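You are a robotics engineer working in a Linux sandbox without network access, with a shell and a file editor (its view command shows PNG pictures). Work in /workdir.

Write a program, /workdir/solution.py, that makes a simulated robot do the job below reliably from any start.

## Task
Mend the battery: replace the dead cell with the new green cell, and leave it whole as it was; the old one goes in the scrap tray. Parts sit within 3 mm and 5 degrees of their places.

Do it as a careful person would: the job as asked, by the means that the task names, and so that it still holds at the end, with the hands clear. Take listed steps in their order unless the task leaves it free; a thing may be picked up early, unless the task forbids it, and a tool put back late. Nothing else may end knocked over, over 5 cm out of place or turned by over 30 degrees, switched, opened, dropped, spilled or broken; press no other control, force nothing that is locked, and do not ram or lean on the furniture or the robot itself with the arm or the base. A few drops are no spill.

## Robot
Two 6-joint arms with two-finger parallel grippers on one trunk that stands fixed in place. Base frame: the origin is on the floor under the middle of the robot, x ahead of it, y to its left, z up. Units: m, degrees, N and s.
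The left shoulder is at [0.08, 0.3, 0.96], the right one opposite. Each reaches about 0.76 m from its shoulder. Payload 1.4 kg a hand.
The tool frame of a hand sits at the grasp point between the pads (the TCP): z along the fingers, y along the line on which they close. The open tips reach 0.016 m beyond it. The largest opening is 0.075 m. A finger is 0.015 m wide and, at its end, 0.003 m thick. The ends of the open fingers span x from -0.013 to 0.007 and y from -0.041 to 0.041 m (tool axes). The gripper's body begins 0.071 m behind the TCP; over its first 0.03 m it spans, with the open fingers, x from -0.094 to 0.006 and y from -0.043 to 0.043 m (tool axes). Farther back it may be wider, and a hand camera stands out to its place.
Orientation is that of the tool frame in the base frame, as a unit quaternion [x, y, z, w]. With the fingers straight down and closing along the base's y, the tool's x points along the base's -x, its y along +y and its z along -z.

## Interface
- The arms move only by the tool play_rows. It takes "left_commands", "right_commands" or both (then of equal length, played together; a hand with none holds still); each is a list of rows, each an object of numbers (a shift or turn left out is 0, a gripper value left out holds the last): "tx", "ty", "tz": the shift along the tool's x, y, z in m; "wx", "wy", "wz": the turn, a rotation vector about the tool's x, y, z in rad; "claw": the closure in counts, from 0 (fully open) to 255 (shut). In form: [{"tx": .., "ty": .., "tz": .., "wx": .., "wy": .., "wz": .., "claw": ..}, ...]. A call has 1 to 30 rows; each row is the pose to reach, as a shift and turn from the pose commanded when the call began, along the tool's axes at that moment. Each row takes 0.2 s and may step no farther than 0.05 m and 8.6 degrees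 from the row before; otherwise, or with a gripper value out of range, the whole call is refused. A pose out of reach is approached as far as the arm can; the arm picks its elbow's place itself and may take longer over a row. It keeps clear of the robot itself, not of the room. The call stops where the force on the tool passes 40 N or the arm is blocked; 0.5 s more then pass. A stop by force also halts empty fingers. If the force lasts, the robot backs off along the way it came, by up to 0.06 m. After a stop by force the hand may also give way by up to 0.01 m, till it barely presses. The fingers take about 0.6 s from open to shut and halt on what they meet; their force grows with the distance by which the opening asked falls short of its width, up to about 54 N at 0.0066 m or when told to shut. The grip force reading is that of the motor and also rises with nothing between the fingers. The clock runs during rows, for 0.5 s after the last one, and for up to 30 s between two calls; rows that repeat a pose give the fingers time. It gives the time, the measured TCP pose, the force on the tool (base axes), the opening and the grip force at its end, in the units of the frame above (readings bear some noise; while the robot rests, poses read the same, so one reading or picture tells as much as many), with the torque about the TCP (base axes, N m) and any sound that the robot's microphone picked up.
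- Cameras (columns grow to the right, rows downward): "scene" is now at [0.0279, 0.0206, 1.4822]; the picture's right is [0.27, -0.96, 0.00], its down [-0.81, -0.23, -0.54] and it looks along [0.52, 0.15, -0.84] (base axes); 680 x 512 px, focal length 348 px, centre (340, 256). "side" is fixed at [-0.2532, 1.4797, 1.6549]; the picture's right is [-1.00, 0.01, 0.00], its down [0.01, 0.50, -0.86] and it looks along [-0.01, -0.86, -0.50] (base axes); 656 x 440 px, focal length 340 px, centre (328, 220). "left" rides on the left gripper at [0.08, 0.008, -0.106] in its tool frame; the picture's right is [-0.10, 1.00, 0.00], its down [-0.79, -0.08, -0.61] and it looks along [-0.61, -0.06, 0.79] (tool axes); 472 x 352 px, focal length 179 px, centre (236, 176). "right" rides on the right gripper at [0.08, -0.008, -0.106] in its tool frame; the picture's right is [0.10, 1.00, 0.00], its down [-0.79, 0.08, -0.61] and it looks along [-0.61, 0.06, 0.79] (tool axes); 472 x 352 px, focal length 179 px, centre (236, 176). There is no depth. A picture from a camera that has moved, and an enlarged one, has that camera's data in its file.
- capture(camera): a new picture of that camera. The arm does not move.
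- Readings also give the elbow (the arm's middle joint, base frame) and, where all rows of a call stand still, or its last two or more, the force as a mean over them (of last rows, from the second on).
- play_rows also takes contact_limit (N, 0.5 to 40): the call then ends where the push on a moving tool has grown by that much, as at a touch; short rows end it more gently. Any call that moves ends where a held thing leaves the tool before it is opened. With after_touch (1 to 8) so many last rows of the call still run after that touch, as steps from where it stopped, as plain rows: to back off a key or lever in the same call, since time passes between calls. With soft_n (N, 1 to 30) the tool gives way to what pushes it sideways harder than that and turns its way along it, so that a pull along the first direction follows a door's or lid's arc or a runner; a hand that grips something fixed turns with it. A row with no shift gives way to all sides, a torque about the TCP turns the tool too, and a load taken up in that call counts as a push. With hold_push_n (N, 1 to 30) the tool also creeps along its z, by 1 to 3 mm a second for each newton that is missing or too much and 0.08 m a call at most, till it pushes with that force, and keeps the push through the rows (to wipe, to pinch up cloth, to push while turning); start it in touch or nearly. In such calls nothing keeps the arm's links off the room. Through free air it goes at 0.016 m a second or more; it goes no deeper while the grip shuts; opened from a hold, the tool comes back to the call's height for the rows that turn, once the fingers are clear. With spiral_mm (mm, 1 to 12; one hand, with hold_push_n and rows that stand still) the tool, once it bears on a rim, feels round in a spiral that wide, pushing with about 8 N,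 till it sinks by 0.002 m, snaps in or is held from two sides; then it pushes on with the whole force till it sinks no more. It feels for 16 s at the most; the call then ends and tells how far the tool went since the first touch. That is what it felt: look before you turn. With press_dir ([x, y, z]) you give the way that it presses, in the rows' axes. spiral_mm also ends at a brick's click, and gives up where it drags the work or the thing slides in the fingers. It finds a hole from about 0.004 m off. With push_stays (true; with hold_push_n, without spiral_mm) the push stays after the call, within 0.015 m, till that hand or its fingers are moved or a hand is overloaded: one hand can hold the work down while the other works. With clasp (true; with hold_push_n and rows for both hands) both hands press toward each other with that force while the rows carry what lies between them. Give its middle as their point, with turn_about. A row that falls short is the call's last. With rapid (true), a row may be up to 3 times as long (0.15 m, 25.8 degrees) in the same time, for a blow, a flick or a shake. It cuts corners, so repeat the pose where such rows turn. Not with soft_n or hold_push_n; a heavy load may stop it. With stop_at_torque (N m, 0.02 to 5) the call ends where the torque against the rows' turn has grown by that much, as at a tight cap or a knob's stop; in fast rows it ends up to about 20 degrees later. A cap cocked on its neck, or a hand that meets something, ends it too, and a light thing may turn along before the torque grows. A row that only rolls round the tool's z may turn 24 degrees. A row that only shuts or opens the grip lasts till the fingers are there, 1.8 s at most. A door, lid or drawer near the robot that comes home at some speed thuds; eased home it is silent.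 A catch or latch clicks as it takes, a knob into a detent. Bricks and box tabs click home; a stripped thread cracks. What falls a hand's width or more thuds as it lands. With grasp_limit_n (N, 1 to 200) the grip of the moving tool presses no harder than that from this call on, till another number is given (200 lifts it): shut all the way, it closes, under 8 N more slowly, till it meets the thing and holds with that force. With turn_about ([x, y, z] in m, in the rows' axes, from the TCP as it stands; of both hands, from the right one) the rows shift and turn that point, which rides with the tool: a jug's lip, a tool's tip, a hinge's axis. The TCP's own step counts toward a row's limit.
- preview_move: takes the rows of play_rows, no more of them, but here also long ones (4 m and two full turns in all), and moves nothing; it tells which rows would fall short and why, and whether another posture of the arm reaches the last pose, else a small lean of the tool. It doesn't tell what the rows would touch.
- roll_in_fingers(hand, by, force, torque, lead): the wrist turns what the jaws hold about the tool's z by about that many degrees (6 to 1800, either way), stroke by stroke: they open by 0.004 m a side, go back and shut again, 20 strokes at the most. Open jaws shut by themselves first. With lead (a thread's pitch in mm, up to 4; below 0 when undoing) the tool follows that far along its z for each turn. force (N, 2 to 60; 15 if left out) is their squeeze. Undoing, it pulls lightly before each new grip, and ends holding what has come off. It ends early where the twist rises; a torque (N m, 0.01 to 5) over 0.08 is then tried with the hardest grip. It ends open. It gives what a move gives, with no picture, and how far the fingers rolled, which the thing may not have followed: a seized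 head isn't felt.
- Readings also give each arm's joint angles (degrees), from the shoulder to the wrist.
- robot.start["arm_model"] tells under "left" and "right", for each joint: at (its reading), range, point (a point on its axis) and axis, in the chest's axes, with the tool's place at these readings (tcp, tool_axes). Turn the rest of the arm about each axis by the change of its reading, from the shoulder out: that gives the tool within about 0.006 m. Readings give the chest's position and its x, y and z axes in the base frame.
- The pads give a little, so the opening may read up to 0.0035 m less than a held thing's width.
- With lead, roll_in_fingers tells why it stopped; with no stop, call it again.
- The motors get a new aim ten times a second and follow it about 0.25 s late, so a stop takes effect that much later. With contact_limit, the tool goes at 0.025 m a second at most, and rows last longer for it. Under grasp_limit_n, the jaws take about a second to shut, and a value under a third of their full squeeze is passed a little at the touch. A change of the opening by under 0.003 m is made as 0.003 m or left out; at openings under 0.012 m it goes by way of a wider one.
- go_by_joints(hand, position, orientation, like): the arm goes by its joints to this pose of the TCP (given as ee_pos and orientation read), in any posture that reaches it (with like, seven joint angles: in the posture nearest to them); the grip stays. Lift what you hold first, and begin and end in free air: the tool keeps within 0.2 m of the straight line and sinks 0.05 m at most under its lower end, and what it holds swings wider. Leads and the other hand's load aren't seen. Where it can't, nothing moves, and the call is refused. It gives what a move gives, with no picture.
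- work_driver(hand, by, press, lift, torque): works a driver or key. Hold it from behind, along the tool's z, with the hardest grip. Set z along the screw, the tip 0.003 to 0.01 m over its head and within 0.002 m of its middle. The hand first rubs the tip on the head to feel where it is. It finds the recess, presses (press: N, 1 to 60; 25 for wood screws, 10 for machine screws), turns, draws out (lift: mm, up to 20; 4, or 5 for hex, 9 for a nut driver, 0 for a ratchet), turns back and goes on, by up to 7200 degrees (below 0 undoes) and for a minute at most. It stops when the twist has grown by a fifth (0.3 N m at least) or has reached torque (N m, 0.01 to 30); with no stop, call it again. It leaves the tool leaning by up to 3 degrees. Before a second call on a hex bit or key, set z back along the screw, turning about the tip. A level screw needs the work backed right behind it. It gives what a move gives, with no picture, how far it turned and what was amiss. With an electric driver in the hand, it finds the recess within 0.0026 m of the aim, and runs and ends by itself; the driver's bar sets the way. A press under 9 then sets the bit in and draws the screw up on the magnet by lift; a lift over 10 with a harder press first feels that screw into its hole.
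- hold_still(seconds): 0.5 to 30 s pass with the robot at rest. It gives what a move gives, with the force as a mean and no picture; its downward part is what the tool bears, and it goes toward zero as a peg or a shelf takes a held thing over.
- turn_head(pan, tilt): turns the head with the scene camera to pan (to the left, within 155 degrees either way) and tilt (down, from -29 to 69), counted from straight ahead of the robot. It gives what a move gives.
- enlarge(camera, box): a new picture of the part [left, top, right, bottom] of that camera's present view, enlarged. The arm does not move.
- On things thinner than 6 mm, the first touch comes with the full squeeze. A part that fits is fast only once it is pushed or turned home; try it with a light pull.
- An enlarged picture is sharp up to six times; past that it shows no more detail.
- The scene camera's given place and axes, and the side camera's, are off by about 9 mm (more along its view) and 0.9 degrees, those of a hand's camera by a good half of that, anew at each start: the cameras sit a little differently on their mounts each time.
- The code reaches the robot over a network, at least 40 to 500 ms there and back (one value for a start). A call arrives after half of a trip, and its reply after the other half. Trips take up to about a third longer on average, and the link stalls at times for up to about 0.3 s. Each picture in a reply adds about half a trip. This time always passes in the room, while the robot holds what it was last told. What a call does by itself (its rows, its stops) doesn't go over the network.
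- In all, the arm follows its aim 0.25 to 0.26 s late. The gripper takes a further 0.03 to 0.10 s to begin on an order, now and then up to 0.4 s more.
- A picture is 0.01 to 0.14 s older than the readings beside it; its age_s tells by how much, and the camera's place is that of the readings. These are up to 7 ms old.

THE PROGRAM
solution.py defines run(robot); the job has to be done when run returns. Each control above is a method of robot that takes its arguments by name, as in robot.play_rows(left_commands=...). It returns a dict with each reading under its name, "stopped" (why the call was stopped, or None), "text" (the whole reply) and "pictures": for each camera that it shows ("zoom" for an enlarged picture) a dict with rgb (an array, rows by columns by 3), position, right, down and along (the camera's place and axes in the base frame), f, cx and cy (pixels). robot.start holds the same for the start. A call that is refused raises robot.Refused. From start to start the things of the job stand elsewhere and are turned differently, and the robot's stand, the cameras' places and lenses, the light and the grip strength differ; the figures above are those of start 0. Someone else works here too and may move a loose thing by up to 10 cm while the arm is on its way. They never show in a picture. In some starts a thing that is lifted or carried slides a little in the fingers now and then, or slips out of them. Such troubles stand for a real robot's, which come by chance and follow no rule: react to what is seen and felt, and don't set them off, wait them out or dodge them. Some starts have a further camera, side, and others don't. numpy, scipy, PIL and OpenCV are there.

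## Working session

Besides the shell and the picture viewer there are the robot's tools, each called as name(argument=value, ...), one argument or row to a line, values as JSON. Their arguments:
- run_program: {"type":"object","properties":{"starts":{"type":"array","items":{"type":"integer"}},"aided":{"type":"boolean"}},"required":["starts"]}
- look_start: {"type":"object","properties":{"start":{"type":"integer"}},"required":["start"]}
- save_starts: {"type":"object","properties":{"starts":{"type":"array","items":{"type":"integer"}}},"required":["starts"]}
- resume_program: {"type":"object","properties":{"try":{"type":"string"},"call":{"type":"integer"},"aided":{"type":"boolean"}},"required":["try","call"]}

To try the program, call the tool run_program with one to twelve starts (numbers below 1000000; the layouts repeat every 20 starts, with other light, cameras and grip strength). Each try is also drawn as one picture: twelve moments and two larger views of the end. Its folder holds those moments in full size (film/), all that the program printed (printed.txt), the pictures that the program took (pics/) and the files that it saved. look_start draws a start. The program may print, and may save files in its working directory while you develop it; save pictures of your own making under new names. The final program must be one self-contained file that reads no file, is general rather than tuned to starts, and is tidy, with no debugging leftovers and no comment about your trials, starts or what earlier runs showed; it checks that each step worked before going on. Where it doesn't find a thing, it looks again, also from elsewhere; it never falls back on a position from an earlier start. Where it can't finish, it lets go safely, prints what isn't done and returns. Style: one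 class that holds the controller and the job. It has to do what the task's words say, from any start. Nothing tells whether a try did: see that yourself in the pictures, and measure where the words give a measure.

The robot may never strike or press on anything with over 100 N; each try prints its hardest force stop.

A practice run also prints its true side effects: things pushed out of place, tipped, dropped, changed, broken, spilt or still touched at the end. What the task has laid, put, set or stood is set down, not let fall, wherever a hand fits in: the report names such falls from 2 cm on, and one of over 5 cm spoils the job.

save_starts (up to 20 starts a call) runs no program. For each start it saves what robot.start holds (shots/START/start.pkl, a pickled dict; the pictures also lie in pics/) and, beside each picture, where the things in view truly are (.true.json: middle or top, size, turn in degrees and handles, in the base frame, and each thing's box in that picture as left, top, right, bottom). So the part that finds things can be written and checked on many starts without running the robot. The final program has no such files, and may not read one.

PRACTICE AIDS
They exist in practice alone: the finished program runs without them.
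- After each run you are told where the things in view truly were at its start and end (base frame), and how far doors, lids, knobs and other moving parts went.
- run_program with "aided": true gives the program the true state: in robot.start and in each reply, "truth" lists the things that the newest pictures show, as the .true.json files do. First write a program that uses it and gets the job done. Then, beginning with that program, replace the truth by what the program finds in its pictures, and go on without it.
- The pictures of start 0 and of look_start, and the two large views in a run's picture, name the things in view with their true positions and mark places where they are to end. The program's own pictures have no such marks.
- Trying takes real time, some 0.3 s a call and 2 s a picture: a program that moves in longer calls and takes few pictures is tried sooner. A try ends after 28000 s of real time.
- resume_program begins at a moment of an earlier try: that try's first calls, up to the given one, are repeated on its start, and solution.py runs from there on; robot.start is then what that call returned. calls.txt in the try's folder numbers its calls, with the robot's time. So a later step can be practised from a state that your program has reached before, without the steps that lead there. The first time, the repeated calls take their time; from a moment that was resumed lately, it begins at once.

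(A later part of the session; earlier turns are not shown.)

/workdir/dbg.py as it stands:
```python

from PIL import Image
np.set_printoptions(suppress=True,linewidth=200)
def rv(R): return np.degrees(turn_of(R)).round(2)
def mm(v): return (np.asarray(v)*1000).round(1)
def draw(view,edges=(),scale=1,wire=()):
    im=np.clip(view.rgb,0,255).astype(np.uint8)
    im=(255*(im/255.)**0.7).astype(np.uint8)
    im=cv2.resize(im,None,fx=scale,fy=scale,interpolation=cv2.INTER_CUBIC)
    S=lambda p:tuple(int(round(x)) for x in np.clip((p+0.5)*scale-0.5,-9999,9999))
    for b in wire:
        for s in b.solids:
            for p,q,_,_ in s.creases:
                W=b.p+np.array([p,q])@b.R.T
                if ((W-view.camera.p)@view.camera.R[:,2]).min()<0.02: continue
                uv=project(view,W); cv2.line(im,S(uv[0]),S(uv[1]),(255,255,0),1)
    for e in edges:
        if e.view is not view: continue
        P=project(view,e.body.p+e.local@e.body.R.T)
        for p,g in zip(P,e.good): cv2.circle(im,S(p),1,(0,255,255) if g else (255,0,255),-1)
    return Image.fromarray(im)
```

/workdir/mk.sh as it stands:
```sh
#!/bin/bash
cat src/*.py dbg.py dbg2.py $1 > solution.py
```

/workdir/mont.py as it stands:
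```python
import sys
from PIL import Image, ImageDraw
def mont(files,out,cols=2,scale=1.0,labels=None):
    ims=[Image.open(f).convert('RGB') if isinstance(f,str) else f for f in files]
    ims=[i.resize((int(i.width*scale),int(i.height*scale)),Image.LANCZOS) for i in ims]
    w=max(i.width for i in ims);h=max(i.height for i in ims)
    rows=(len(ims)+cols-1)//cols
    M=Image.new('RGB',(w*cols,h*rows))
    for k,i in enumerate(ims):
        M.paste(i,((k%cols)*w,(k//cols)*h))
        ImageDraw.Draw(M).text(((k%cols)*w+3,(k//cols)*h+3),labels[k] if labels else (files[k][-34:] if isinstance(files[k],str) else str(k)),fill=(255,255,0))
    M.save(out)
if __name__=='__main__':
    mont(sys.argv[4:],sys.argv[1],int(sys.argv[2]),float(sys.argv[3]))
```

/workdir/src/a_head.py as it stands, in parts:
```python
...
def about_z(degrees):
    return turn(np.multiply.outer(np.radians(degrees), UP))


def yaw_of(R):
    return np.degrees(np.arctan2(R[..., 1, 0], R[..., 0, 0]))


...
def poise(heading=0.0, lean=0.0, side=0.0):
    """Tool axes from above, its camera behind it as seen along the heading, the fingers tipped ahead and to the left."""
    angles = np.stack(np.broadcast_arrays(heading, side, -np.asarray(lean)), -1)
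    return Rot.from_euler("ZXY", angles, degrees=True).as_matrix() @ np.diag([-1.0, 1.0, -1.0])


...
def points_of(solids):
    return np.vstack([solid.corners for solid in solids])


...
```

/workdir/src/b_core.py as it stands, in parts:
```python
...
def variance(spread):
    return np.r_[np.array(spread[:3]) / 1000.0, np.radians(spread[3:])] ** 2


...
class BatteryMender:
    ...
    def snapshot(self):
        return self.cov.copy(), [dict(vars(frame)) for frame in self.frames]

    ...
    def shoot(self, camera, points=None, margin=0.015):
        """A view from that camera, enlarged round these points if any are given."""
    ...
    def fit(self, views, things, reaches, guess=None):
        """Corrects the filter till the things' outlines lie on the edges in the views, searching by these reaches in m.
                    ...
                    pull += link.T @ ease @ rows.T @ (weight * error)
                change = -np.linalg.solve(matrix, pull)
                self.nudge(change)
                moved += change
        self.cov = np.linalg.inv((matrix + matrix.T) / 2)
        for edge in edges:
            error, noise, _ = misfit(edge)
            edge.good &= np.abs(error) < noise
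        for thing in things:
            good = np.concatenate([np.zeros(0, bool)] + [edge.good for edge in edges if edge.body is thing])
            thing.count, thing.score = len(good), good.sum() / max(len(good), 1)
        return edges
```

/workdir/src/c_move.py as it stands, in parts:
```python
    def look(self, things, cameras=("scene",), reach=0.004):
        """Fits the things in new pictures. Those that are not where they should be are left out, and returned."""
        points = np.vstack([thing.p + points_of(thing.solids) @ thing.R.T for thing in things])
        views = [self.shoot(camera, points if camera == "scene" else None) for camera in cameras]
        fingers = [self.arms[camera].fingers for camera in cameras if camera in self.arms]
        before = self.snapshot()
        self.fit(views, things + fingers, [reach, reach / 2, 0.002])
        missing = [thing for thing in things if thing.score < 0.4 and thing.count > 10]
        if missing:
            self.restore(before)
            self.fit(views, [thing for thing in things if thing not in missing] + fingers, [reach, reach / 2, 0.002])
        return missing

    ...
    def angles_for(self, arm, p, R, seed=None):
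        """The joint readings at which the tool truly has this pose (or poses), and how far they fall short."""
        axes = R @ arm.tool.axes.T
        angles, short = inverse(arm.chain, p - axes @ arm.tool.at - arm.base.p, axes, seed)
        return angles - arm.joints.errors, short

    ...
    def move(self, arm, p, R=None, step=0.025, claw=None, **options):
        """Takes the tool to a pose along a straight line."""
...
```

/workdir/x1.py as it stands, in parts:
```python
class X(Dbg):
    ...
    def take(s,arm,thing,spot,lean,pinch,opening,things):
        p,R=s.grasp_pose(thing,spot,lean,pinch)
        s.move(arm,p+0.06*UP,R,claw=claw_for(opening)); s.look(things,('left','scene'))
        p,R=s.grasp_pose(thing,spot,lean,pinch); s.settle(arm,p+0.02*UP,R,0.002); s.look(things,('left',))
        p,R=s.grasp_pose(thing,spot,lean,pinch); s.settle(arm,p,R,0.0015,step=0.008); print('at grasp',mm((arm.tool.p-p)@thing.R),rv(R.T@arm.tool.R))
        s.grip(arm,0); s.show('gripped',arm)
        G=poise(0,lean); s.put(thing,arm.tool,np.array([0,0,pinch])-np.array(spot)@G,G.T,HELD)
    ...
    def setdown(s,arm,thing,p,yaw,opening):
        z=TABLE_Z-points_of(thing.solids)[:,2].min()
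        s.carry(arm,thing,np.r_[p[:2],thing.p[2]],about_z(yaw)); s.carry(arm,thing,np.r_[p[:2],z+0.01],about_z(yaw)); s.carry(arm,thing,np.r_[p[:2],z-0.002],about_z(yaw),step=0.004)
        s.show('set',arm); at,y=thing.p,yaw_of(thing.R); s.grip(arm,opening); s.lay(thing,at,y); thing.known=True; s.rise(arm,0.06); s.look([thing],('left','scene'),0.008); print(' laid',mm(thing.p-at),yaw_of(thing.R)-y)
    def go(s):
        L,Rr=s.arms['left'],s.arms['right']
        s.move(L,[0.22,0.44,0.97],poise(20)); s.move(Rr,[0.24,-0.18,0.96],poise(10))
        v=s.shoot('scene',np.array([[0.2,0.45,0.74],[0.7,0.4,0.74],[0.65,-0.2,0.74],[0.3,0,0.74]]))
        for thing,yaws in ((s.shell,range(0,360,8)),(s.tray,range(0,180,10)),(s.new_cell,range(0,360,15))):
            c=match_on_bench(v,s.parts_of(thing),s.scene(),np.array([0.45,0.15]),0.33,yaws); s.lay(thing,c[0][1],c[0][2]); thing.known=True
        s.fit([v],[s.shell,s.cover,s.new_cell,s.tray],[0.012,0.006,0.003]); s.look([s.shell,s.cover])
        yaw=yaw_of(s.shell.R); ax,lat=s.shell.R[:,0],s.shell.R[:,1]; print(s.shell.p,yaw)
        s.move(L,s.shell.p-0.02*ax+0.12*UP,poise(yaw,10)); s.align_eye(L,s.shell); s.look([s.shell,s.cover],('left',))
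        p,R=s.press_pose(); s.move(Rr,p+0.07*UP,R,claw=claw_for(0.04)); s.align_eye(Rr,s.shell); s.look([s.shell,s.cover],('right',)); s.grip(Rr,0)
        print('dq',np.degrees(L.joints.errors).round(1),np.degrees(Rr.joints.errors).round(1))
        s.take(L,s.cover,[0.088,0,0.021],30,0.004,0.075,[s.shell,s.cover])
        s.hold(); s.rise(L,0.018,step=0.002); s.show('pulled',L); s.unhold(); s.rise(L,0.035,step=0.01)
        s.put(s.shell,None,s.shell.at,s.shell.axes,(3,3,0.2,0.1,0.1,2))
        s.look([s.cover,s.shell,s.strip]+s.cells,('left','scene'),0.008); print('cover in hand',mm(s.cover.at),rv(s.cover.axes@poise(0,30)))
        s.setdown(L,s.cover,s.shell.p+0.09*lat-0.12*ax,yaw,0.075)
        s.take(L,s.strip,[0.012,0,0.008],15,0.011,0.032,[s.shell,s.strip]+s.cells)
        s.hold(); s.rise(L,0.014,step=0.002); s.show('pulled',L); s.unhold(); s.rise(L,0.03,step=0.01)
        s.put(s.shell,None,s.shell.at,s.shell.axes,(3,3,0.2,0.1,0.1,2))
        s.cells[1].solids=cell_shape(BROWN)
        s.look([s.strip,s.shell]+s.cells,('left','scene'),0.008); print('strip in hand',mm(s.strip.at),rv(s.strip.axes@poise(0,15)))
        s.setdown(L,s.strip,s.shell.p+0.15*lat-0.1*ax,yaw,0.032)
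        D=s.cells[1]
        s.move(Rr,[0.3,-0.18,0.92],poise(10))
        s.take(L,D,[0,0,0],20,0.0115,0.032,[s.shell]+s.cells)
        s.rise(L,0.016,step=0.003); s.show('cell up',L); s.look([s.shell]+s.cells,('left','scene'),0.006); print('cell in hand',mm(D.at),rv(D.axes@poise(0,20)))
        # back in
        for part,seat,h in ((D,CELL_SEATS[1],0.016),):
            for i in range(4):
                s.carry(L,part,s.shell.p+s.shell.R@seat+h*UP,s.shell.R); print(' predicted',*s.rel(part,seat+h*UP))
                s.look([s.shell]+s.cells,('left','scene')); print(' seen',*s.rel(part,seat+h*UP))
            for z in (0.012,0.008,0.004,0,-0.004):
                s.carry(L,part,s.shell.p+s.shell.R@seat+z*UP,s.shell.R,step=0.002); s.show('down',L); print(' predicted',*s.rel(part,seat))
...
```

run_program(
  starts=[3],
)

```text
start 3: the program ran to its end; ended at 158 s after 160 calls; force stops 0; side effects: none; picture: runs/016_start3/film.png
truly, at the start (base frame, m): battery shell middle [0.441, 0.044, 0.755], turned -59.0 degrees; green cell middle [0.527, 0.114, 0.749], turned 15.0 degrees; black battery cover middle [0.434, 0.057, 0.766], turned -59.0 degrees; scrap tray top [0.593, -0.107, 0.744], turned -45.0 degrees; cradle middle [0.299, 0.193, 0.747], turned -45.0 degrees; red controller card middle [0.259, 0.396, 0.786], turned -45.0 degrees; blue bumper middle [0.177, 0.298, 0.747], turned -45.0 degrees; white dust filter middle [0.218, 0.437, 0.79], turned -45.0 degrees; fan rack middle [0.218, 0.437, 0.75], turned -45.0 degrees; yellow bumper middle [0.112, 0.363, 0.747], turned -45.0 degrees; case fan middle [0.18, 0.475, 0.781], turned -45.0 degrees; leaflet middle [0.728, 0.304, 0.873], turned -60.0 degrees; green bumper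 middle [0.079, 0.396, 0.747], turned -45.0 degrees; scrap tray middle [0.593, -0.107, 0.752], turned -45.0 degrees
truly, at the end (base frame, m): battery shell middle [0.442, 0.058, 0.755], turned -58.0 degrees; green cell middle [0.531, 0.096, 0.749], turned 15.0 degrees; black battery cover middle [0.427, 0.068, 0.768], turned -58.0 degrees; scrap tray top [0.593, -0.107, 0.744], turned -45.0 degrees; cradle middle [0.299, 0.193, 0.747], turned -45.0 degrees; scrap tray middle [0.593, -0.107, 0.752], turned -45.0 degrees; blue bumper middle [0.177, 0.298, 0.747], turned -45.0 degrees; red controller card middle [0.259, 0.396, 0.786], turned -45.0 degrees; leaflet middle [0.728, 0.304, 0.873], turned -60.0 degrees; white dust filter middle [0.218, 0.437, 0.79], turned -45.0 degrees; fan rack middle [0.218, 0.437, 0.75], turned -45.0 degrees; yellow bumper middle [0.112, 0.363, 0.747], turned -45.0 degrees
/0.83 fingers:51/0.69
 final [1.5 2.9 2.5] [ 0.09  0.09 -0.19]
  fit43 t=130.5 cover:333/0.81 fingers:49/0.78
  fit44 t=132.2 cover:116/0.93 fingers:49/0.53
at grasp [-0.4 -0.  -1. ] [0.08 0.11 0.14]
gripped t 136.3 p [440.7 208.8 763.5] F [0.2, -0.3, 0.8] M [0.02, 0.03, 0.0] w 0.0491
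  fit45 t=139.6 cover:214/0.77 battery:93/0.01 cell:34/0.00 cell:0/0.00 cell:27/0.00 fingers:26/0.92
  fit46 t=139.6 cover:214/0.77 cell:0/0.00 fingers:26/0.92
in hand [ 4.9 -0.2 23.9] [ 0.3   0.02 -0.16]
 predicted [-0.3  0.7  0.6] [-0.36  0.01  0.04]
  fit47 t=141.9 cover:162/0.91 battery:98/0.03 cell:0/0.00 cell:0/0.00 cell:0/0.00 fingers:26/0.88
  fit48 t=141.9 cover:162/0.91 cell:0/0.00 cell:0/0.00 cell:0/0.00 fingers:26/0.88
 seen [0.6 0.3 0.5] [-0.3   0.01 -0.09]
 predicted [-0.3 -0.2 -1.5] [-0.1   0.13  0.08]
  fit49 t=143.6 cover:170/0.92 battery:98/0.14 cell:0/0.00 cell:0/0.00 cell:0/0.00 fingers:25/0.88
  fit50 t=143.6 cover:170/0.92 cell:0/0.00 cell:0/0.00 cell:0/0.00 fingers:25/0.88
 seen [-0.7 -0.1 -1.5] [-0.11  0.15  0.12]
 predicted [-0.5 -0.4 -1.2] [0.15 0.15 0.08]
  fit51 t=145.4 cover:168/0.91 battery:98/0.13 cell:0/0.00 cell:0/0.00 cell:0/0.00 fingers:25/0.92
  fit52 t=145.4 cover:168/0.91 cell:0/0.00 cell:0/0.00 cell:0/0.00 fingers:25/0.92
 seen [-0.7 -0.1 -1.1] [0.13 0.16 0.08]
 predicted [0.8 0.8 0.3] [ 0.13 -0.1   0.08]
  fit53 t=147.1 cover:157/0.91 battery:99/0.06 cell:0/0.00 cell:0/0.00 cell:0/0.00 fingers:25/0.92
  fit54 t=147.1 cover:156/0.91 cell:0/0.00 cell:0/0.00 cell:0/0.00 fingers:25/0.92
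 seen [0.6 1.  0.2] [ 0.14 -0.12  0.08]
down t 149.0 p [423.4  64.3 778.6] F [1.3, 0.2, -0.2] M [0.02, 0.01, 0.02] w 0.0491
 predicted [-0.   0.1  6.2] [ 0.09 -0.02  0.08]
down t 150.4 p [423.5  64.3 776.2] F [-1.4, 0.5, 8.4] M [-0.02, -0.15, 0.01] w 0.0491
 predicted [-0.   0.1  3.8] [ 0.09 -0.02  0.08]
down t 151.9 p [423.4  64.7 774.5] F [-6.1, 2.5, 18.4] M [-0.33, -0.63, -0.02] w 0.0491
 predicted [-0.5  0.4  2.1] [0.3  0.09 0.1 ]
  fit55 t=151.9 cover:155/0.85 battery:98/0.04 cell:0/0.00 cell:0/0.00 cell:0/0.00 fingers:25/0.92
  fit56 t=151.9 cover:155/0.85 cell:0/0.00 cell:0/0.00 cell:0/0.00 fingers:25/0.92
 seen [0.2 1.3 2.6] [ 0.25  0.2  -0.02]
pushed t 154.9 p [425.3  65.2 774.8] F [-4.9, 1.1, 18.0] M [-0.15, -0.47, 0.0] w 0.0491
  fit57 t=157.4 cover:236/0.80 battery:97/0.02 cell:0/0.00 cell:0/0.00 cell:0/0.00 fingers:56/0.86
  fit58 t=157.4 cover:236/0.80 cell:0/0.00 cell:0/0.00 cell:0/0.00 fingers:56/0.86
 final [1.  0.9 2.1] [ 9.03  0.17 -0.09]
```

```bash
cd /workdir && sed -n 9,125p runs/016_start3/printed.txt | cut -c1-170
```

```text
  fit7 t=18.9 battery:94/0.61 cover:255/0.96 fingers:55/0.80
  fit8 t=20.6 battery:0/0.00 cover:125/0.78 fingers:56/0.80
at grasp [ 1.   0.5 -0.8] [-0.15 -0.04 -0.12]
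gripped t 25.6 p [472.  -17.1 772.1] F [0.8, -0.7, 0.2] M [-0.24, -0.17, -0.02] w 0.0493
hold t 29.6 p [494.3 -69.5 770.1] F [0.0, -8.0, 22.1] M [-0.04, 0.17, 0.04] w 0.0
 tip [136.   -1.7  17.1]
   !! 32.2 None pop
pulled t 32.2 p [471.  -13.9 788.4] F [0.7, 0.3, -2.9] M [-0.12, -0.1, 0.0] w 0.0493
  fit9 t=35.1 cover:247/0.84 battery:95/0.67 clamp strip:74/0.46 cell:42/0.38 cell:41/0.12 cell:38/0.45 fingers:18/0.83
  fit10 t=35.1 cover:247/0.84 battery:94/0.66 clamp strip:71/0.30 cell:39/0.44 fingers:18/0.83
cover in hand [ 86.6  -0.  -23. ] [ 0.26 -0.31 -0.04]
set t 40.8 p [485.1 136.2 760.9] F [-0.8, 1.2, 3.9] M [0.17, 0.09, -0.02] w 0.0493
  fit11 t=43.2 cover:314/0.91 fingers:46/0.85
 laid [ 0.5 -0.6  2. ] 0.17967813560123602
  fit12 t=46.2 battery:296/0.86 clamp strip:163/0.69 cell:50/0.50 cell:43/0.14 cell:45/0.53 fingers:41/0.85
  fit13 t=46.2 battery:296/0.86 clamp strip:164/0.68 cell:50/0.48 cell:45/0.53 fingers:41/0.85
  fit14 t=48.1 battery:99/0.75 clamp strip:50/0.60 cell:21/0.52 cell:7/0.29 cell:6/0.83 fingers:49/0.82
at grasp [ 0.2 -0.7  0.2] [-0.12  0.16 -0.2 ]
gripped t 50.9 p [425.3  52.1 785.2] F [-0.8, 0.0, 1.0] M [-0.04, 0.02, 0.03] w 0.0127
hold t 53.6 p [495.5 -66.5 770.3] F [-0.2, -9.0, 21.0] M [-0.1, 0.18, 0.04] w 0.0
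 tip [138.6  -1.1  17.2]
   !! 55.9 None pop
pulled t 55.9 p [425.8  52.6 797. ] F [1.1, 0.1, -1.9] M [-0.01, -0.02, 0.02] w 0.0127
  fit15 t=58.8 clamp strip:126/0.67 battery:170/0.44 cell:77/0.79 cell:101/0.67 cell:64/0.81 fingers:40/0.60
strip in hand [13.2 -0.1 15.3] [ 0.12 -0.16  0.53]
set t 64.2 p [502.3 219.9 756.9] F [-2.9, 1.4, 4.3] M [0.02, 0.02, 0.01] w 0.0127
  fit16 t=66.7 clamp strip:191/0.58 fingers:45/0.84
 laid [ 1.3 -0.9  1.2] 0.10066974552253072
  fit17 t=72.8 battery:278/0.84 cell:105/0.88 cell:115/0.80 cell:84/0.86 fingers:41/0.98
  fit18 t=75.4 battery:108/0.84 cell:50/0.90 cell:43/0.74 cell:21/0.81 fingers:46/0.83
at grasp [ 0.4  0.1 -0.7] [ 0.02  0.01 -0.05]
gripped t 79.1 p [418.6  65.3 767. ] F [1.3, -0.5, 3.3] M [0.08, 0.06, 0.0] w 0.0169
cell up t 81.0 p [417.3  65.7 780.5] F [-0.3, 0.5, -0.8] M [-0.01, -0.04, 0.01] w 0.0169
  fit19 t=81.0 battery:248/0.46 cell:120/0.82 cell:43/0.47 cell:47/0.77 fingers:38/0.61
cell in hand [-0.3  0.1 10.8] [-0.02  1.82 -0.07]
 predicted [-2.  -0.7  0. ] [-0.13  0.56  0.4 ]
  fit20 t=82.4 battery:240/0.43 cell:122/0.84 cell:41/0.46 cell:50/0.82 fingers:39/0.64
 seen [-1.9 -1.7 -0.1] [-0.29  0.49  0.39]
 predicted [-1.4 -0.8 -0.5] [-0.12  0.27  0.1 ]
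  fit21 t=84.0 battery:248/0.48 cell:123/0.84 cell:38/0.42 cell:50/0.80 fingers:39/0.59
 seen [-1.2 -1.1 -0.4] [-0.11  0.23  0.08]
 predicted [0.8 0.  0.1] [ 0.07 -0.34  0.04]
  fit22 t=85.4 battery:249/0.47 cell:122/0.86 cell:36/0.56 cell:52/0.83 fingers:38/0.68
 seen [ 0.8 -0.2  0. ] [ 0.09 -0.38 -0.04]
 predicted [1.4 0.6 1.6] [ 0.14 -0.38 -0.29]
  fit23 t=86.9 battery:251/0.56 cell:122/0.83 cell:36/0.53 cell:53/0.81 fingers:40/0.62
 seen [1.5 0.5 1.7] [ 0.19 -0.46 -0.37]
down t 88.7 p [418.1  66.1 779.5] F [-1.2, -0.4, -0.1] M [0.02, 0.02, -0.01] w 0.0169
 predicted [ 0.3  0.4 12.4] [-0.01 -0.05 -0.35]
down t 90.0 p [417.4  66.2 775.1] F [-0.2, 0.3, 0.2] M [0.02, -0.04, -0.02] w 0.0169
 predicted [-0.1 -0.1  8. ] [ 0.06  0.01 -0.08]
down t 91.0 p [417.6  67.1 770.5] F [-2.3, 0.6, -0.4] M [0.05, 0.03, -0.01] w 0.0169
 predicted [-0.8  0.5  3.3] [-0.06  0.21  0.06]
down t 92.1 p [416.7  65.9 768. ] F [-0.9, 0.0, 0.1] M [0.03, 0.02, -0.03] w 0.0169
 predicted [-0.2 -0.9  0.8] [-0.02  0.23 -0.04]
down t 93.4 p [417.1  66.9 765.7] F [-3.5, 1.0, 8.3] M [0.28, 0.17, 0.0] w 0.0169
 predicted [-0.9 -0.  -1.5] [-0.11  0.32  0.2 ]
  fit24 t=93.4 battery:233/0.56 cell:132/0.84 cell:33/0.55 cell:45/0.89 fingers:37/0.62
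 seen [ 0.  -0.  -0.4] [-0.06  0.53  0.21]
pushed t 96.2 p [417.7  65.5 765.7] F [-4.5, 3.5, 16.0] M [0.08, 0.1, 0.06] w 0.0169
t: 96.2
left_ee_pos: [0.4246, 0.0622, 0.7679]
left_orientation: [0.503, 0.84, -0.075, 0.188]
left_force: [-4.5, 3.5, 16.0]
left_mean force: [-3.76, 2.3, 15.37]
left_moment: [0.08, 0.1, 0.06]
left_width: 0.0169
left_grasp_force: 54.6
left_joint angles: [32.8, 38.7, 0.0, 104.3, 14.8, 82.2, -27.5]
left_elbow: [0.216, 0.1999, 1.166]
right_ee_pos: [0.3089, -0.1687, 0.9169]
right_orientation: [-0.097, 0
  fit25 t=98.7 battery:265/0.30 cell:107/0.21 cell:100/0.58 cell:78/0.33 fingers:44/0.86
  fit26 t=98.7 cell:87/0.63 fingers:46/0.85
 final [1.2 2.3 1.7] [-0.   -0.09 -0.39]
  fit27 t=102.0 clamp strip:189/0.58 fingers:47/0.81
  fit28 t=103.5 clamp strip:76/0.86 fingers:46/0.50
at grasp [ 0.6  0.5 -0.6] [0.11 0.37 0.25]
gripped t 106.4 p [497.5 228.2 758.4] F [-0.1, -0.2, 0.5] M [-0.04, -0.03, 0.01] w 0.0127
  fit29 t=109.8 clamp strip:125/0.87 battery:151/0.23 cell:81/0.19 cell:84/0.62 cell:62/0.18 fingers:42/0.62
  fit30 t=109.8 clamp strip:120/0.78 cell:82/0.63 fingers:42/0.57
in hand [ 1.5 -0.2 20.2] [-0.98 -0.35  0.38]
 predicted [-0.2  1.2  1.5] [ 0.15 -0.11  0.22]
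  fit31 t=112.4 clamp strip:97/0.79 battery:196/0.03 cell:71/0.14 cell:46/0.65 cell:51/0.22 fingers:43/0.53
  fit32 t=112.4 clamp strip:96/0.80 cell:46/0.67 fingers:43/0.53
 seen [-0.2  1.1  2.5] [-0.21 -0.03  0.23]
 predicted [-0.2 -0.2 -0.4] [-0.25  0.08  0.13]
  fit33 t=113.9 clamp strip:123/0.80 battery:228/0.05 cell:65/0.02 cell:41/0.61 cell:45/0.20 fingers:36/0.61
  fit34 t=113.9 clamp strip:108/0.83 cell:43/0.63 fingers:39/0.59
 seen [-0.5  0.3  0.3] [-0.3  0.2  0.1]
 predicted [-0.2 -0.  -0.2] [ 0.13  0.16 -0.03]
  fit35 t=115.6 clamp strip:119/0.73 battery:224/0.04 cell:56/0.02 cell:40/0.68 cell:44/0.20 fingers:40/0.55
  fit36 t=115.6 clamp strip:112/0.72 cell:40/0.68 fingers:39/0.56
 seen [-0.4  0.3  0.1] [-0.08  0.21 -0.07]
 predicted [-0.4  0.2 -1.5] [-0.13  0.06 -0.07]
  fit37 t=117.3 clamp strip:113/0.83 battery:234/0.04 cell:54/0.15 cell:39/0.69 cell:44/0.20 fingers:40/0.55
  fit38 t=117.3 clamp strip:108/0.82 cell:39/0.69 fingers:39/0.56
 seen [-0.6  0.3 -1.5] [-0.51  0.02 -0.01]
down t 119.0 p [419.2  63.4 791.7] F [0.3, 0.8, 0.3] M [-0.02, -0.03, 0.03] w 0.0127
 predicted [ 0.7 -0.3  6.4] [-0.28 -0.13 -0.15]
down t 120.5 p [419.3  64.2 789.2] F [1.7, -1.6, 10.0] M [0.13, 0.21, 0.01] w 0.0127
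 predicted [0.1 0.3 4. ] [ 0.21 -0.11  0.14]
down t 122.2 p [418.9  64.2 787.5] F [0.0, -0.6, 21.2] M [0.02, 0.24, 0.03] w 0.0127
 predicted [-0.2  0.   2.3] [ 0.21 -0.11  0.14]
  fit39 t=122.2 clamp strip:97/0.49 battery:236/0.02 cell:60/0.18 cell:27/0.56 cell:44/0.20 fingers:37/0.51
  fit40 t=122.2 clamp strip:100/0.62 cell:31/0.58 fingers:40/0.53
 seen [-0.   0.9  2.7] [0.09 0.03 0.02]
pushed t 125.2 p [419.9  64.8 787.8] F [-1.0, 0.7, 21.6] M [0.02, 0.23, 0.05] w 0.0127
  fit41 t=127.7 clamp strip:150/0.80 battery:235/0.06 cell:63/0.02 cell:54/0.83 cell:45/0.20 fingers:51/0.69
  fit42 t=127.7 clamp strip:154/0.74 cell:54/0.83 fingers:51/0.69
 final [1.5 2.9 2.5] [ 0.09  0.09 -0.19]
  fit43 t=130.5 cover:333/0.81 fingers:49/0.78
  fit44 t=132.2 cover:116/0.93 fingers:49/0.53
at grasp [-0.4 -0.  -1. ] [0.08 0.11 0.14]
gripped t 136.3 p [440.7 208.8 763.5] F [0.2, -0.3, 0.8] M [0.02, 0.03, 0.0] w 0.0491
  fit45 t=139.6 cover:214/0.77 battery:93/0.01 cell:34/0.00 cell:0/0.00 cell:27/0.00 fingers:26/0.92
  fit46 t=139.6 cover:214/0.77 cell:0/0.00 fingers:26/0.92
```

```bash
cd /workdir && R=runs/016_start3; python mont.py v/a.png 3 1 $R/fit012_1.jpg $R/fit017_1.jpg $R/fit022_1.jpg $R/fit013_0.jpg $R/fit018_0.jpg $R/fit022_0.jpg $R/fit016_1.jpg $R/fit035_1.jpg $R/fit035_0.jpg
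```

```text
(no output)
```

View /workdir/v/a.png

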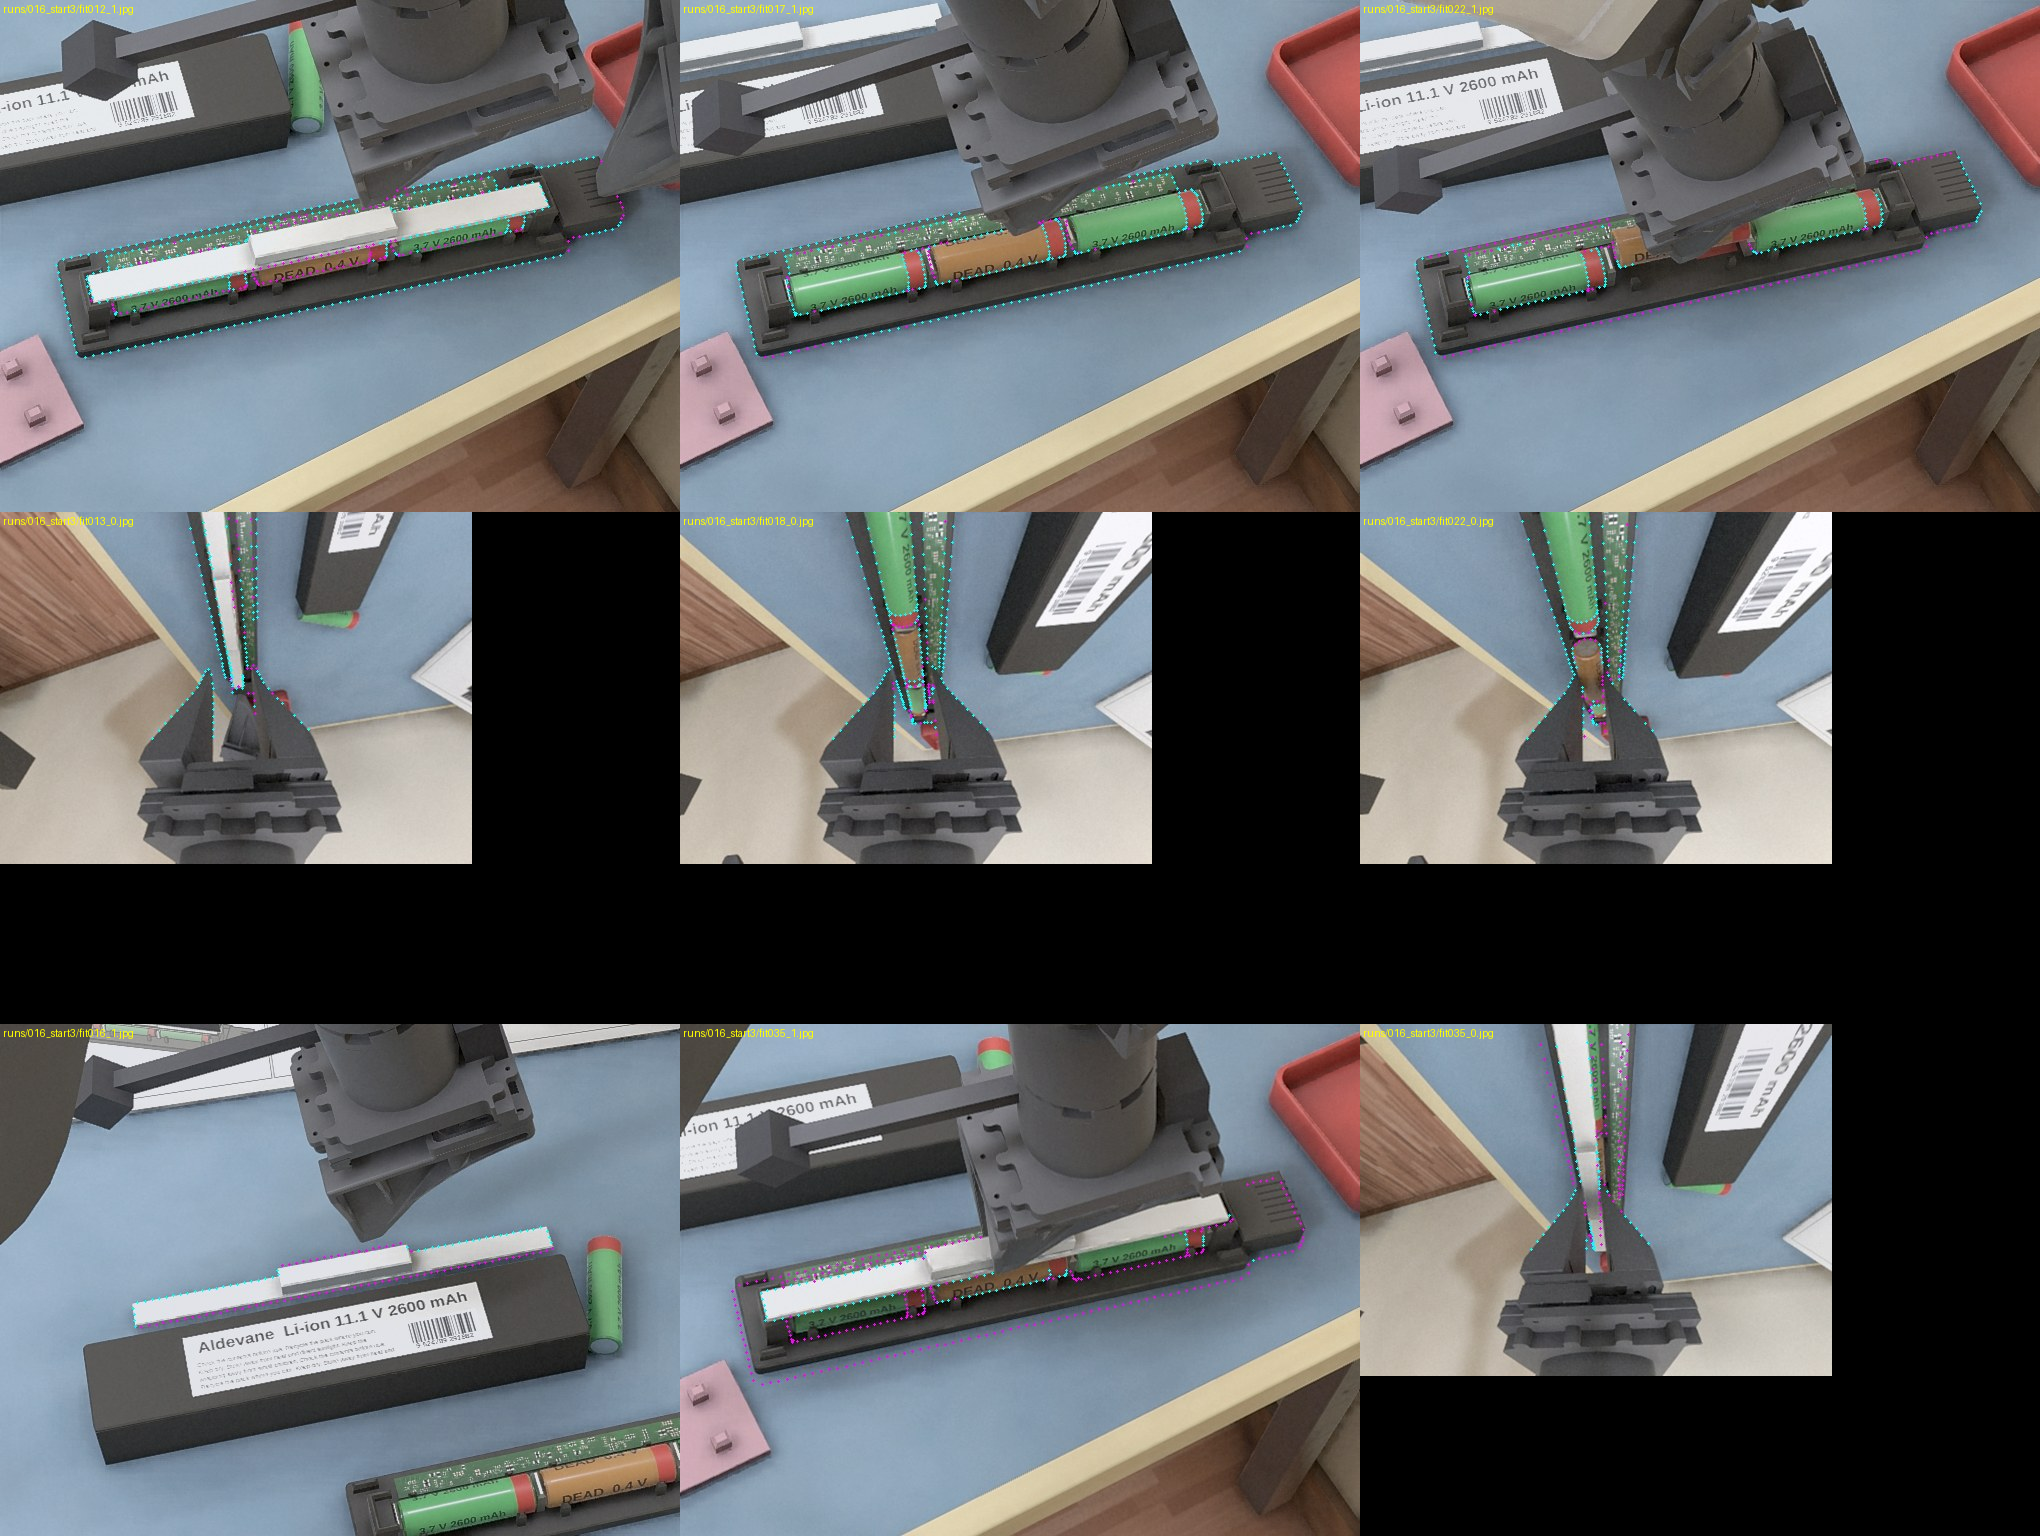

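```bash
cd /workdir && python - <<'E'
p='src/c_move.py'; s=open(p).read()
s=s.replace("""        before = self.snapshot()
""","""        for thing in things:
            if thing.parent is None:
                self.cov[thing.slot, thing.slot] += np.diag(variance(NUDGED))
        before = self.snapshot()
""")
open(p,'w').write(s)
p='src/b_core.py'; s=open(p).read()
s=s.replace("HELD = ","NUDGED = (3, 3, 0, 0, 0, 1.5)\nHELD = ")
open(p,'w').write(s)
p='x1.py'; s=open(p).read()
s=s.replace("""        s.take(L,D,[0,0,0]""","""        s.collect(L,[s.shell]+s.cells,12); s.collect(L,[s.strip],6); s.collect(L,[s.cover],5); s.collect(L,[s.new_cell],4)
        s.take(L,D,[0,0,0]""")
s=s.replace("""    def go(s):""","""    def collect(s,L,T,n):
        rng=np.random.default_rng(n); k=0; B=T[0]; half=points_of(B.solids)[:,0].max()*0.8
        for _ in range(300):
            h=yaw_of(B.R)+rng.choice([0,90,-90,45,-45,180])+rng.uniform(-15,15); R=poise(h,rng.uniform(-10,20)); X=B.p+B.R[:,0]*rng.uniform(-half,half)
            p=X+about_z(h)[:,0]*rng.uniform(0.0,0.05); p[2]=rng.uniform(0.815,0.84)
            q,e=s.angles_for(L,p,R)
            if e>1e-4 or (np.degrees(q)[2]<15) or abs(np.degrees(q[5]))>110 or np.abs(q-L.joints.angles).max()>2.8 or np.linalg.norm(p[:2]-[0.72,0.32])<0.25: continue
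            s.move(L,p,R); s.look(T,('left','scene') if k%4==0 else ('left',),0.006); v=s.shoot('left',X+np.array([[0.04,0.04,0],[-0.04,-0.04,0]])); s.fit([v],T,[0.003,0.002]); k+=1
            if k==n: break
        if n==12:
            for a in (-0.09,0,0.1): s.fit([s.shoot('scene',[B.p+B.R[:,0]*a])],T,[0.002])
        print({k:(t['size'],t['centre'],t['foot_top_z']) for k,t in s.truth.items() if 'cell' in k or 'strip' in k})
    def go(s):""")
s=s.replace("s.look(things,('left',))\n","s.look(things,('left','scene'))\n")
s=s.replace("s.setdown(L,s.cover,s.shell.p+0.09*lat-0.12*ax","s.setdown(L,s.cover,s.shell.p+0.09*lat-0.15*ax").replace("s.shell.p+0.15*lat-0.1*ax","s.shell.p+0.17*lat-0.12*ax")
open(p,'w').write(s)
E
./mk.sh x1.py
```

```text
(no output)
```

run_program(
  starts=[3,16],
  aided=true,
)

```text
start 3: the program ran to its end; ended at 266 s after 257 calls; force stops 0; side effects: none; picture: runs/017_start3/film.png
truly, at the start (base frame, m): battery shell middle [0.441, 0.044, 0.755], turned -59.0 degrees; green cell middle [0.527, 0.114, 0.749], turned 15.0 degrees; black battery cover middle [0.434, 0.057, 0.766], turned -59.0 degrees; scrap tray top [0.593, -0.107, 0.744], turned -45.0 degrees; cradle middle [0.299, 0.193, 0.747], turned -45.0 degrees; red controller card middle [0.259, 0.396, 0.786], turned -45.0 degrees; blue bumper middle [0.177, 0.298, 0.747], turned -45.0 degrees; white dust filter middle [0.218, 0.437, 0.79], turned -45.0 degrees; fan rack middle [0.218, 0.437, 0.75], turned -45.0 degrees; yellow bumper middle [0.112, 0.363, 0.747], turned -45.0 degrees; case fan middle [0.18, 0.475, 0.781], turned -45.0 degrees; leaflet middle [0.728, 0.304, 0.873], turned -60.0 degrees; green bumper middle [0.079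, 0.396, 0.747], turned -45.0 degrees; scrap tray middle [0.593, -0.107, 0.752], turned -45.0 degrees
truly, at the end (base frame, m): battery shell middle [0.441, 0.058, 0.755], turned -58.0 degrees; green cell middle [0.527, 0.114, 0.749], turned 15.0 degrees; black battery cover middle [0.433, 0.071, 0.766], turned -58.0 degrees; scrap tray top [0.593, -0.107, 0.744], turned -45.0 degrees; cradle middle [0.299, 0.193, 0.747], turned -45.0 degrees; scrap tray middle [0.593, -0.107, 0.752], turned -45.0 degrees; blue bumper middle [0.177, 0.298, 0.747], turned -45.0 degrees; leaflet middle [0.728, 0.304, 0.873], turned -60.0 degrees; red controller card middle [0.259, 0.396, 0.786], turned -45.0 degrees; white dust filter middle [0.218, 0.437, 0.79], turned -45.0 degrees; fan rack middle [0.218, 0.437, 0.75], turned -45.0 degrees; yellow bumper middle [0.112, 0.363, 0.747], turned -45.0 degrees

 predicted [ 0.7 -0.5  2.9] [-0.09 -0.22  0.31]
down t 229.7 p [420.8  66.6 784.2] F [0.0, 0.5, 15.3] M [0.18, 0.28, -0.02] w 0.0127
 predicted [-0.3 -1.  -1.1] [-0.09  0.04  0.21]
  fit95 t=229.7 clamp strip:103/0.66 battery:247/0.90 cell:73/0.89 cell:38/0.89 cell:41/0.95 fingers:37/0.54
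 seen [-1.1 -0.9 -0.4] [0.02 0.2  0.  ]
   !! 232.6 None snap
pushed t 232.6 p [421.6  67.2 782.9] F [0.0, 0.2, 21.2] M [0.01, 0.17, 0.04] w 0.0127
  fit96 t=235.1 clamp strip:162/0.81 battery:271/0.85 cell:64/0.92 cell:50/0.90 cell:48/0.92 fingers:50/0.70
 final [ 0.  -0.9  0.7] [-0.6   0.15  0.17]
  fit97 t=238.0 cover:336/0.90 fingers:49/0.82
  fit98 t=240.5 cover:302/0.89 fingers:45/0.60
at grasp [ 0.6  0.7 -0.2] [0.19 0.01 0.06]
gripped t 245.0 p [423.2 233.8 764.1] F [0.2, -0.2, 0.2] M [0.01, 0.04, -0.02] w 0.0491
  fit99 t=248.5 cover:231/0.89 battery:94/0.69 cell:35/0.63 cell:34/0.82 cell:33/0.94 fingers:24/0.96
in hand [ 4.4 -0.1 24.4] [-0.05  0.04 -0.12]
 predicted [-1.3 -0.2  1.6] [0.11 0.24 0.1 ]
  fit100 t=250.8 cover:175/0.93 battery:88/0.49 cell:0/0.00 cell:0/0.00 cell:0/0.00 fingers:24/0.96
 seen [-1.7 -0.7  1.3] [0.09 0.32 0.2 ]
 predicted [-0.3  1.1 -0.3] [-0.03  0.01  0.35]
  fit101 t=252.3 cover:166/0.78 battery:100/0.70 cell:0/0.00 cell:0/0.00 cell:0/0.00 fingers:24/0.96
 seen [-0.1  1.4 -0.1] [0.03 0.04 0.31]
 predicted [ 0.9  0.2 -0. ] [0.15 0.1  0.16]
  fit102 t=253.7 cover:164/0.91 battery:99/0.65 cell:0/0.00 cell:0/0.00 cell:0/0.00 fingers:24/0.96
 seen [ 0.5  0.4 -0.1] [0.15 0.06 0.16]
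 predicted [-1.8  0.2 -1.9] [0.03 0.28 0.22]
  fit103 t=255.1 cover:175/0.93 battery:87/0.46 cell:0/0.00 cell:0/0.00 cell:0/0.00 fingers:24/0.96
 seen [-1.8  0.  -2.2] [0.03 0.28 0.25]
down t 256.8 p [427.6  67.6 779.2] F [-1.7, 1.4, 0.0] M [-0.02, -0.02, 0.03] w 0.0491
 predicted [0.6 0.3 6.4] [-0.04 -0.03 -0.16]
down t 258.3 p [426.9  67.6 773.4] F [-0.5, -0.2, 0.9] M [-0.06, -0.01, 0.02] w 0.0491
 predicted [ 0.3 -0.3  0.6] [-0.19  0.02 -0.17]
   !! 259.5 None snap
down t 259.5 p [426.4  68.3 771.4] F [1.9, -1.5, 5.7] M [0.38, 0.53, 0.03] w 0.0491
 predicted [-0.4 -0.3 -1.5] [ 0.02 -0.4  -0.11]
  fit104 t=259.5 cover:175/0.90 battery:99/0.60 cell:0/0.00 cell:0/0.00 cell:0/0.00 fingers:24/0.96
 seen [-0.   0.1 -1. ] [ 0.03 -0.32 -0.19]
pushed t 262.5 p [426.1  68.6 769.9] F [0.8, 0.1, 20.3] M [0.07, 0.7, 0.03] w 0.0491
  fit105 t=265.1 cover:241/0.93 battery:98/0.70 cell:0/0.00 cell:0/0.00 cell:0/0.00 fingers:57/0.79
 final [-0.1 -0.4  0.1] [-0.26 -0.09 -0.15]

start 16: the program ran to its end; ended at 344 s after 249 calls; force stops 0; side effects: none; picture: runs/017_start16/film.png
truly, at the start (base frame, m): battery shell middle [0.466, 0.164, 0.755], turned -64.0 degrees; green cell middle [0.369, -0.021, 0.749], turned -12.0 degrees; black battery cover middle [0.459, 0.178, 0.766], turned -64.0 degrees; scrap tray top [0.569, -0.116, 0.744], turned -77.0 degrees; red controller card middle [0.294, 0.29, 0.786], turned -45.0 degrees; white dust filter middle [0.253, 0.331, 0.79], turned -45.0 degrees; case fan middle [0.215, 0.369, 0.781], turned -45.0 degrees; fan rack middle [0.253, 0.331, 0.75], turned -45.0 degrees; blue bumper middle [0.212, 0.192, 0.747], turned -45.0 degrees; red bumper middle [0.18, 0.225, 0.747], turned -45.0 degrees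; yellow bumper middle [0.147, 0.257, 0.747], turned -45.0 degrees; cradle middle [0.334, 0.087, 0.747], turned -45.0 degrees; drive store base middle [0.076, 0.458, 0.822], turned -27.0 degrees; scrap tray middle [0.569, -0.116, 0.752], turned -77.0 degrees; top bar middle [0.144, 0.568, 0.753], turned -45.0 degrees
truly, at the end (base frame, m): battery shell middle [0.466, 0.179, 0.755], turned -63.0 degrees; green cell middle [0.369, -0.021, 0.749], turned -12.0 degrees; black battery cover middle [0.459, 0.193, 0.766], turned -63.0 degrees; scrap tray top [0.569, -0.116, 0.744], turned -77.0 degrees; cradle middle [0.334, 0.087, 0.747], turned -45.0 degrees; red controller card middle [0.294, 0.29, 0.786], turned -45.0 degrees; white dust filter middle [0.253, 0.331, 0.79], turned -45.0 degrees; blue bumper middle [0.212, 0.192, 0.747], turned -45.0 degrees; fan rack middle [0.253, 0.331, 0.75], turned -45.0 degrees; red bumper middle [0.18, 0.225, 0.747], turned -45.0 degrees; case fan middle [0.215, 0.369, 0.781], turned -45.0 degrees; scrap tray middle [0.569, -0.116, 0.752], turned -77.0 degrees; leaflet middle [0.809, 0.162, 0.873], turned -54.0 degrees
 [ 0.2 -0.7  2. ] [0.05 0.11 0.02]
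down t 296.5 p [444.8 188.3 784.6] F [-1.5, 0.6, 14.2] M [0.02, -0.13, -0.1] w 0.0129
 predicted [-0.5 -0.9 -0.7] [-0.34  0.05  0.16]
  fit88 t=296.5 clamp strip:142/0.86 battery:249/0.88 cell:58/0.79 cell:41/0.88 cell:41/0.88 fingers:41/0.46
 seen [-0.3 -0.8  0.5] [-0.08  0.09  0.27]
   !! 300.4 None snap
pushed t 300.4 p [444.9 188.4 783.7] F [-2.5, 0.6, 20.5] M [0.02, 0.03, -0.05] w 0.0129
  fit89 t=303.4 clamp strip:154/0.90 battery:291/0.88 cell:51/0.86 cell:37/0.81 cell:46/0.91 fingers:50/0.88
 final [-0.1 -1.5  0.9] [-0.41 -0.11  0.01]
  fit90 t=307.3 cover:328/0.98 fingers:49/0.78
  fit91 t=310.0 cover:296/0.97 fingers:49/0.71
at grasp [-0.1 -0.5 -0.2] [ 0.2   0.15 -0.03]
gripped t 314.9 p [464.8 351.9 764.2] F [0.4, -1.2, 2.2] M [0.0, 0.07, -0.01] w 0.0493
  fit92 t=318.9 cover:223/0.91 battery:92/0.76 cell:40/0.88 cell:36/0.81 cell:38/0.66 fingers:27/0.85
in hand [ 4.3  0.1 24.4] [-0.38 -0.34 -0.32]
 predicted [-1.   1.6  0.2] [-0.1  -0.19  0.4 ]
  fit93 t=322.2 cover:197/0.91 battery:87/0.75 cell:0/0.00 cell:0/0.00 cell:0/0.00 fingers:27/0.74
 seen [-1.1  1.   0. ] [-0.14 -0.08  0.18]
 predicted [ 0.3 -1.  -2.1] [-0.05 -0.18 -0.12]
  fit94 t=324.6 cover:199/0.72 battery:86/0.71 cell:0/0.00 cell:0/0.00 cell:0/0.00 fingers:26/0.77
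 seen [ 0.2 -0.5 -1.9] [-0.09 -0.21 -0.09]
 predicted [0.9 0.7 0.6] [ 0.06  0.01 -0.17]
  fit95 t=327.1 cover:198/0.90 battery:87/0.75 cell:0/0.00 cell:0/0.00 cell:0/0.00 fingers:27/0.70
 seen [0.3 0.9 0.7] [ 0.05 -0.   -0.13]
 predicted [-0.  -0.1 -0.1] [-0.07 -0.05  0.28]
  fit96 t=329.5 cover:197/0.91 battery:86/0.72 cell:0/0.00 cell:0/0.00 cell:0/0.00 fingers:27/0.70
 seen [-0.4 -0.1 -0.2] [-0.08 -0.01  0.25]
down t 332.4 p [451.1 187.  778.7] F [0.5, 1.2, 3.2] M [-0.35, -0.08, 0.02] w 0.0493
 predicted [0.2 0.2 5.9] [-0.08 -0.01  0.26]
down t 333.9 p [450.5 186.9 775.3] F [-1.5, 3.1, 7.1] M [-0.52, -0.07, 0.04] w 0.0493
 predicted [ 0.  -0.3  2.4] [ 0.09 -0.06  0.12]
   !! 335.6 None snap
down t 335.6 p [449.9 187.2 771.1] F [0.5, -0.4, 10.6] M [0.27, 0.52, 0.12] w 0.0493
 predicted [-0.7 -0.6 -1.8] [0.33 0.49 0.19]
  fit97 t=335.6 cover:196/0.88 battery:86/0.67 cell:0/0.00 cell:0/0.00 cell:0/0.00 fingers:27/0.78
 seen [-0.5 -0.2 -1.2] [ 0.31  0.4  -0.03]
pushed t 339.4 p [450.4 187.6 770.6] F [-1.3, 0.4, 20.2] M [-0.2, 0.41, 0.01] w 0.0493
  fit98 t=342.4 cover:237/0.95 battery:86/0.76 cell:0/0.00 cell:0/0.00 cell:0/0.00 fingers:58/0.81
 final [-0.1 -0.3  0. ] [ 0.19 -0.24 -0.12]
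```

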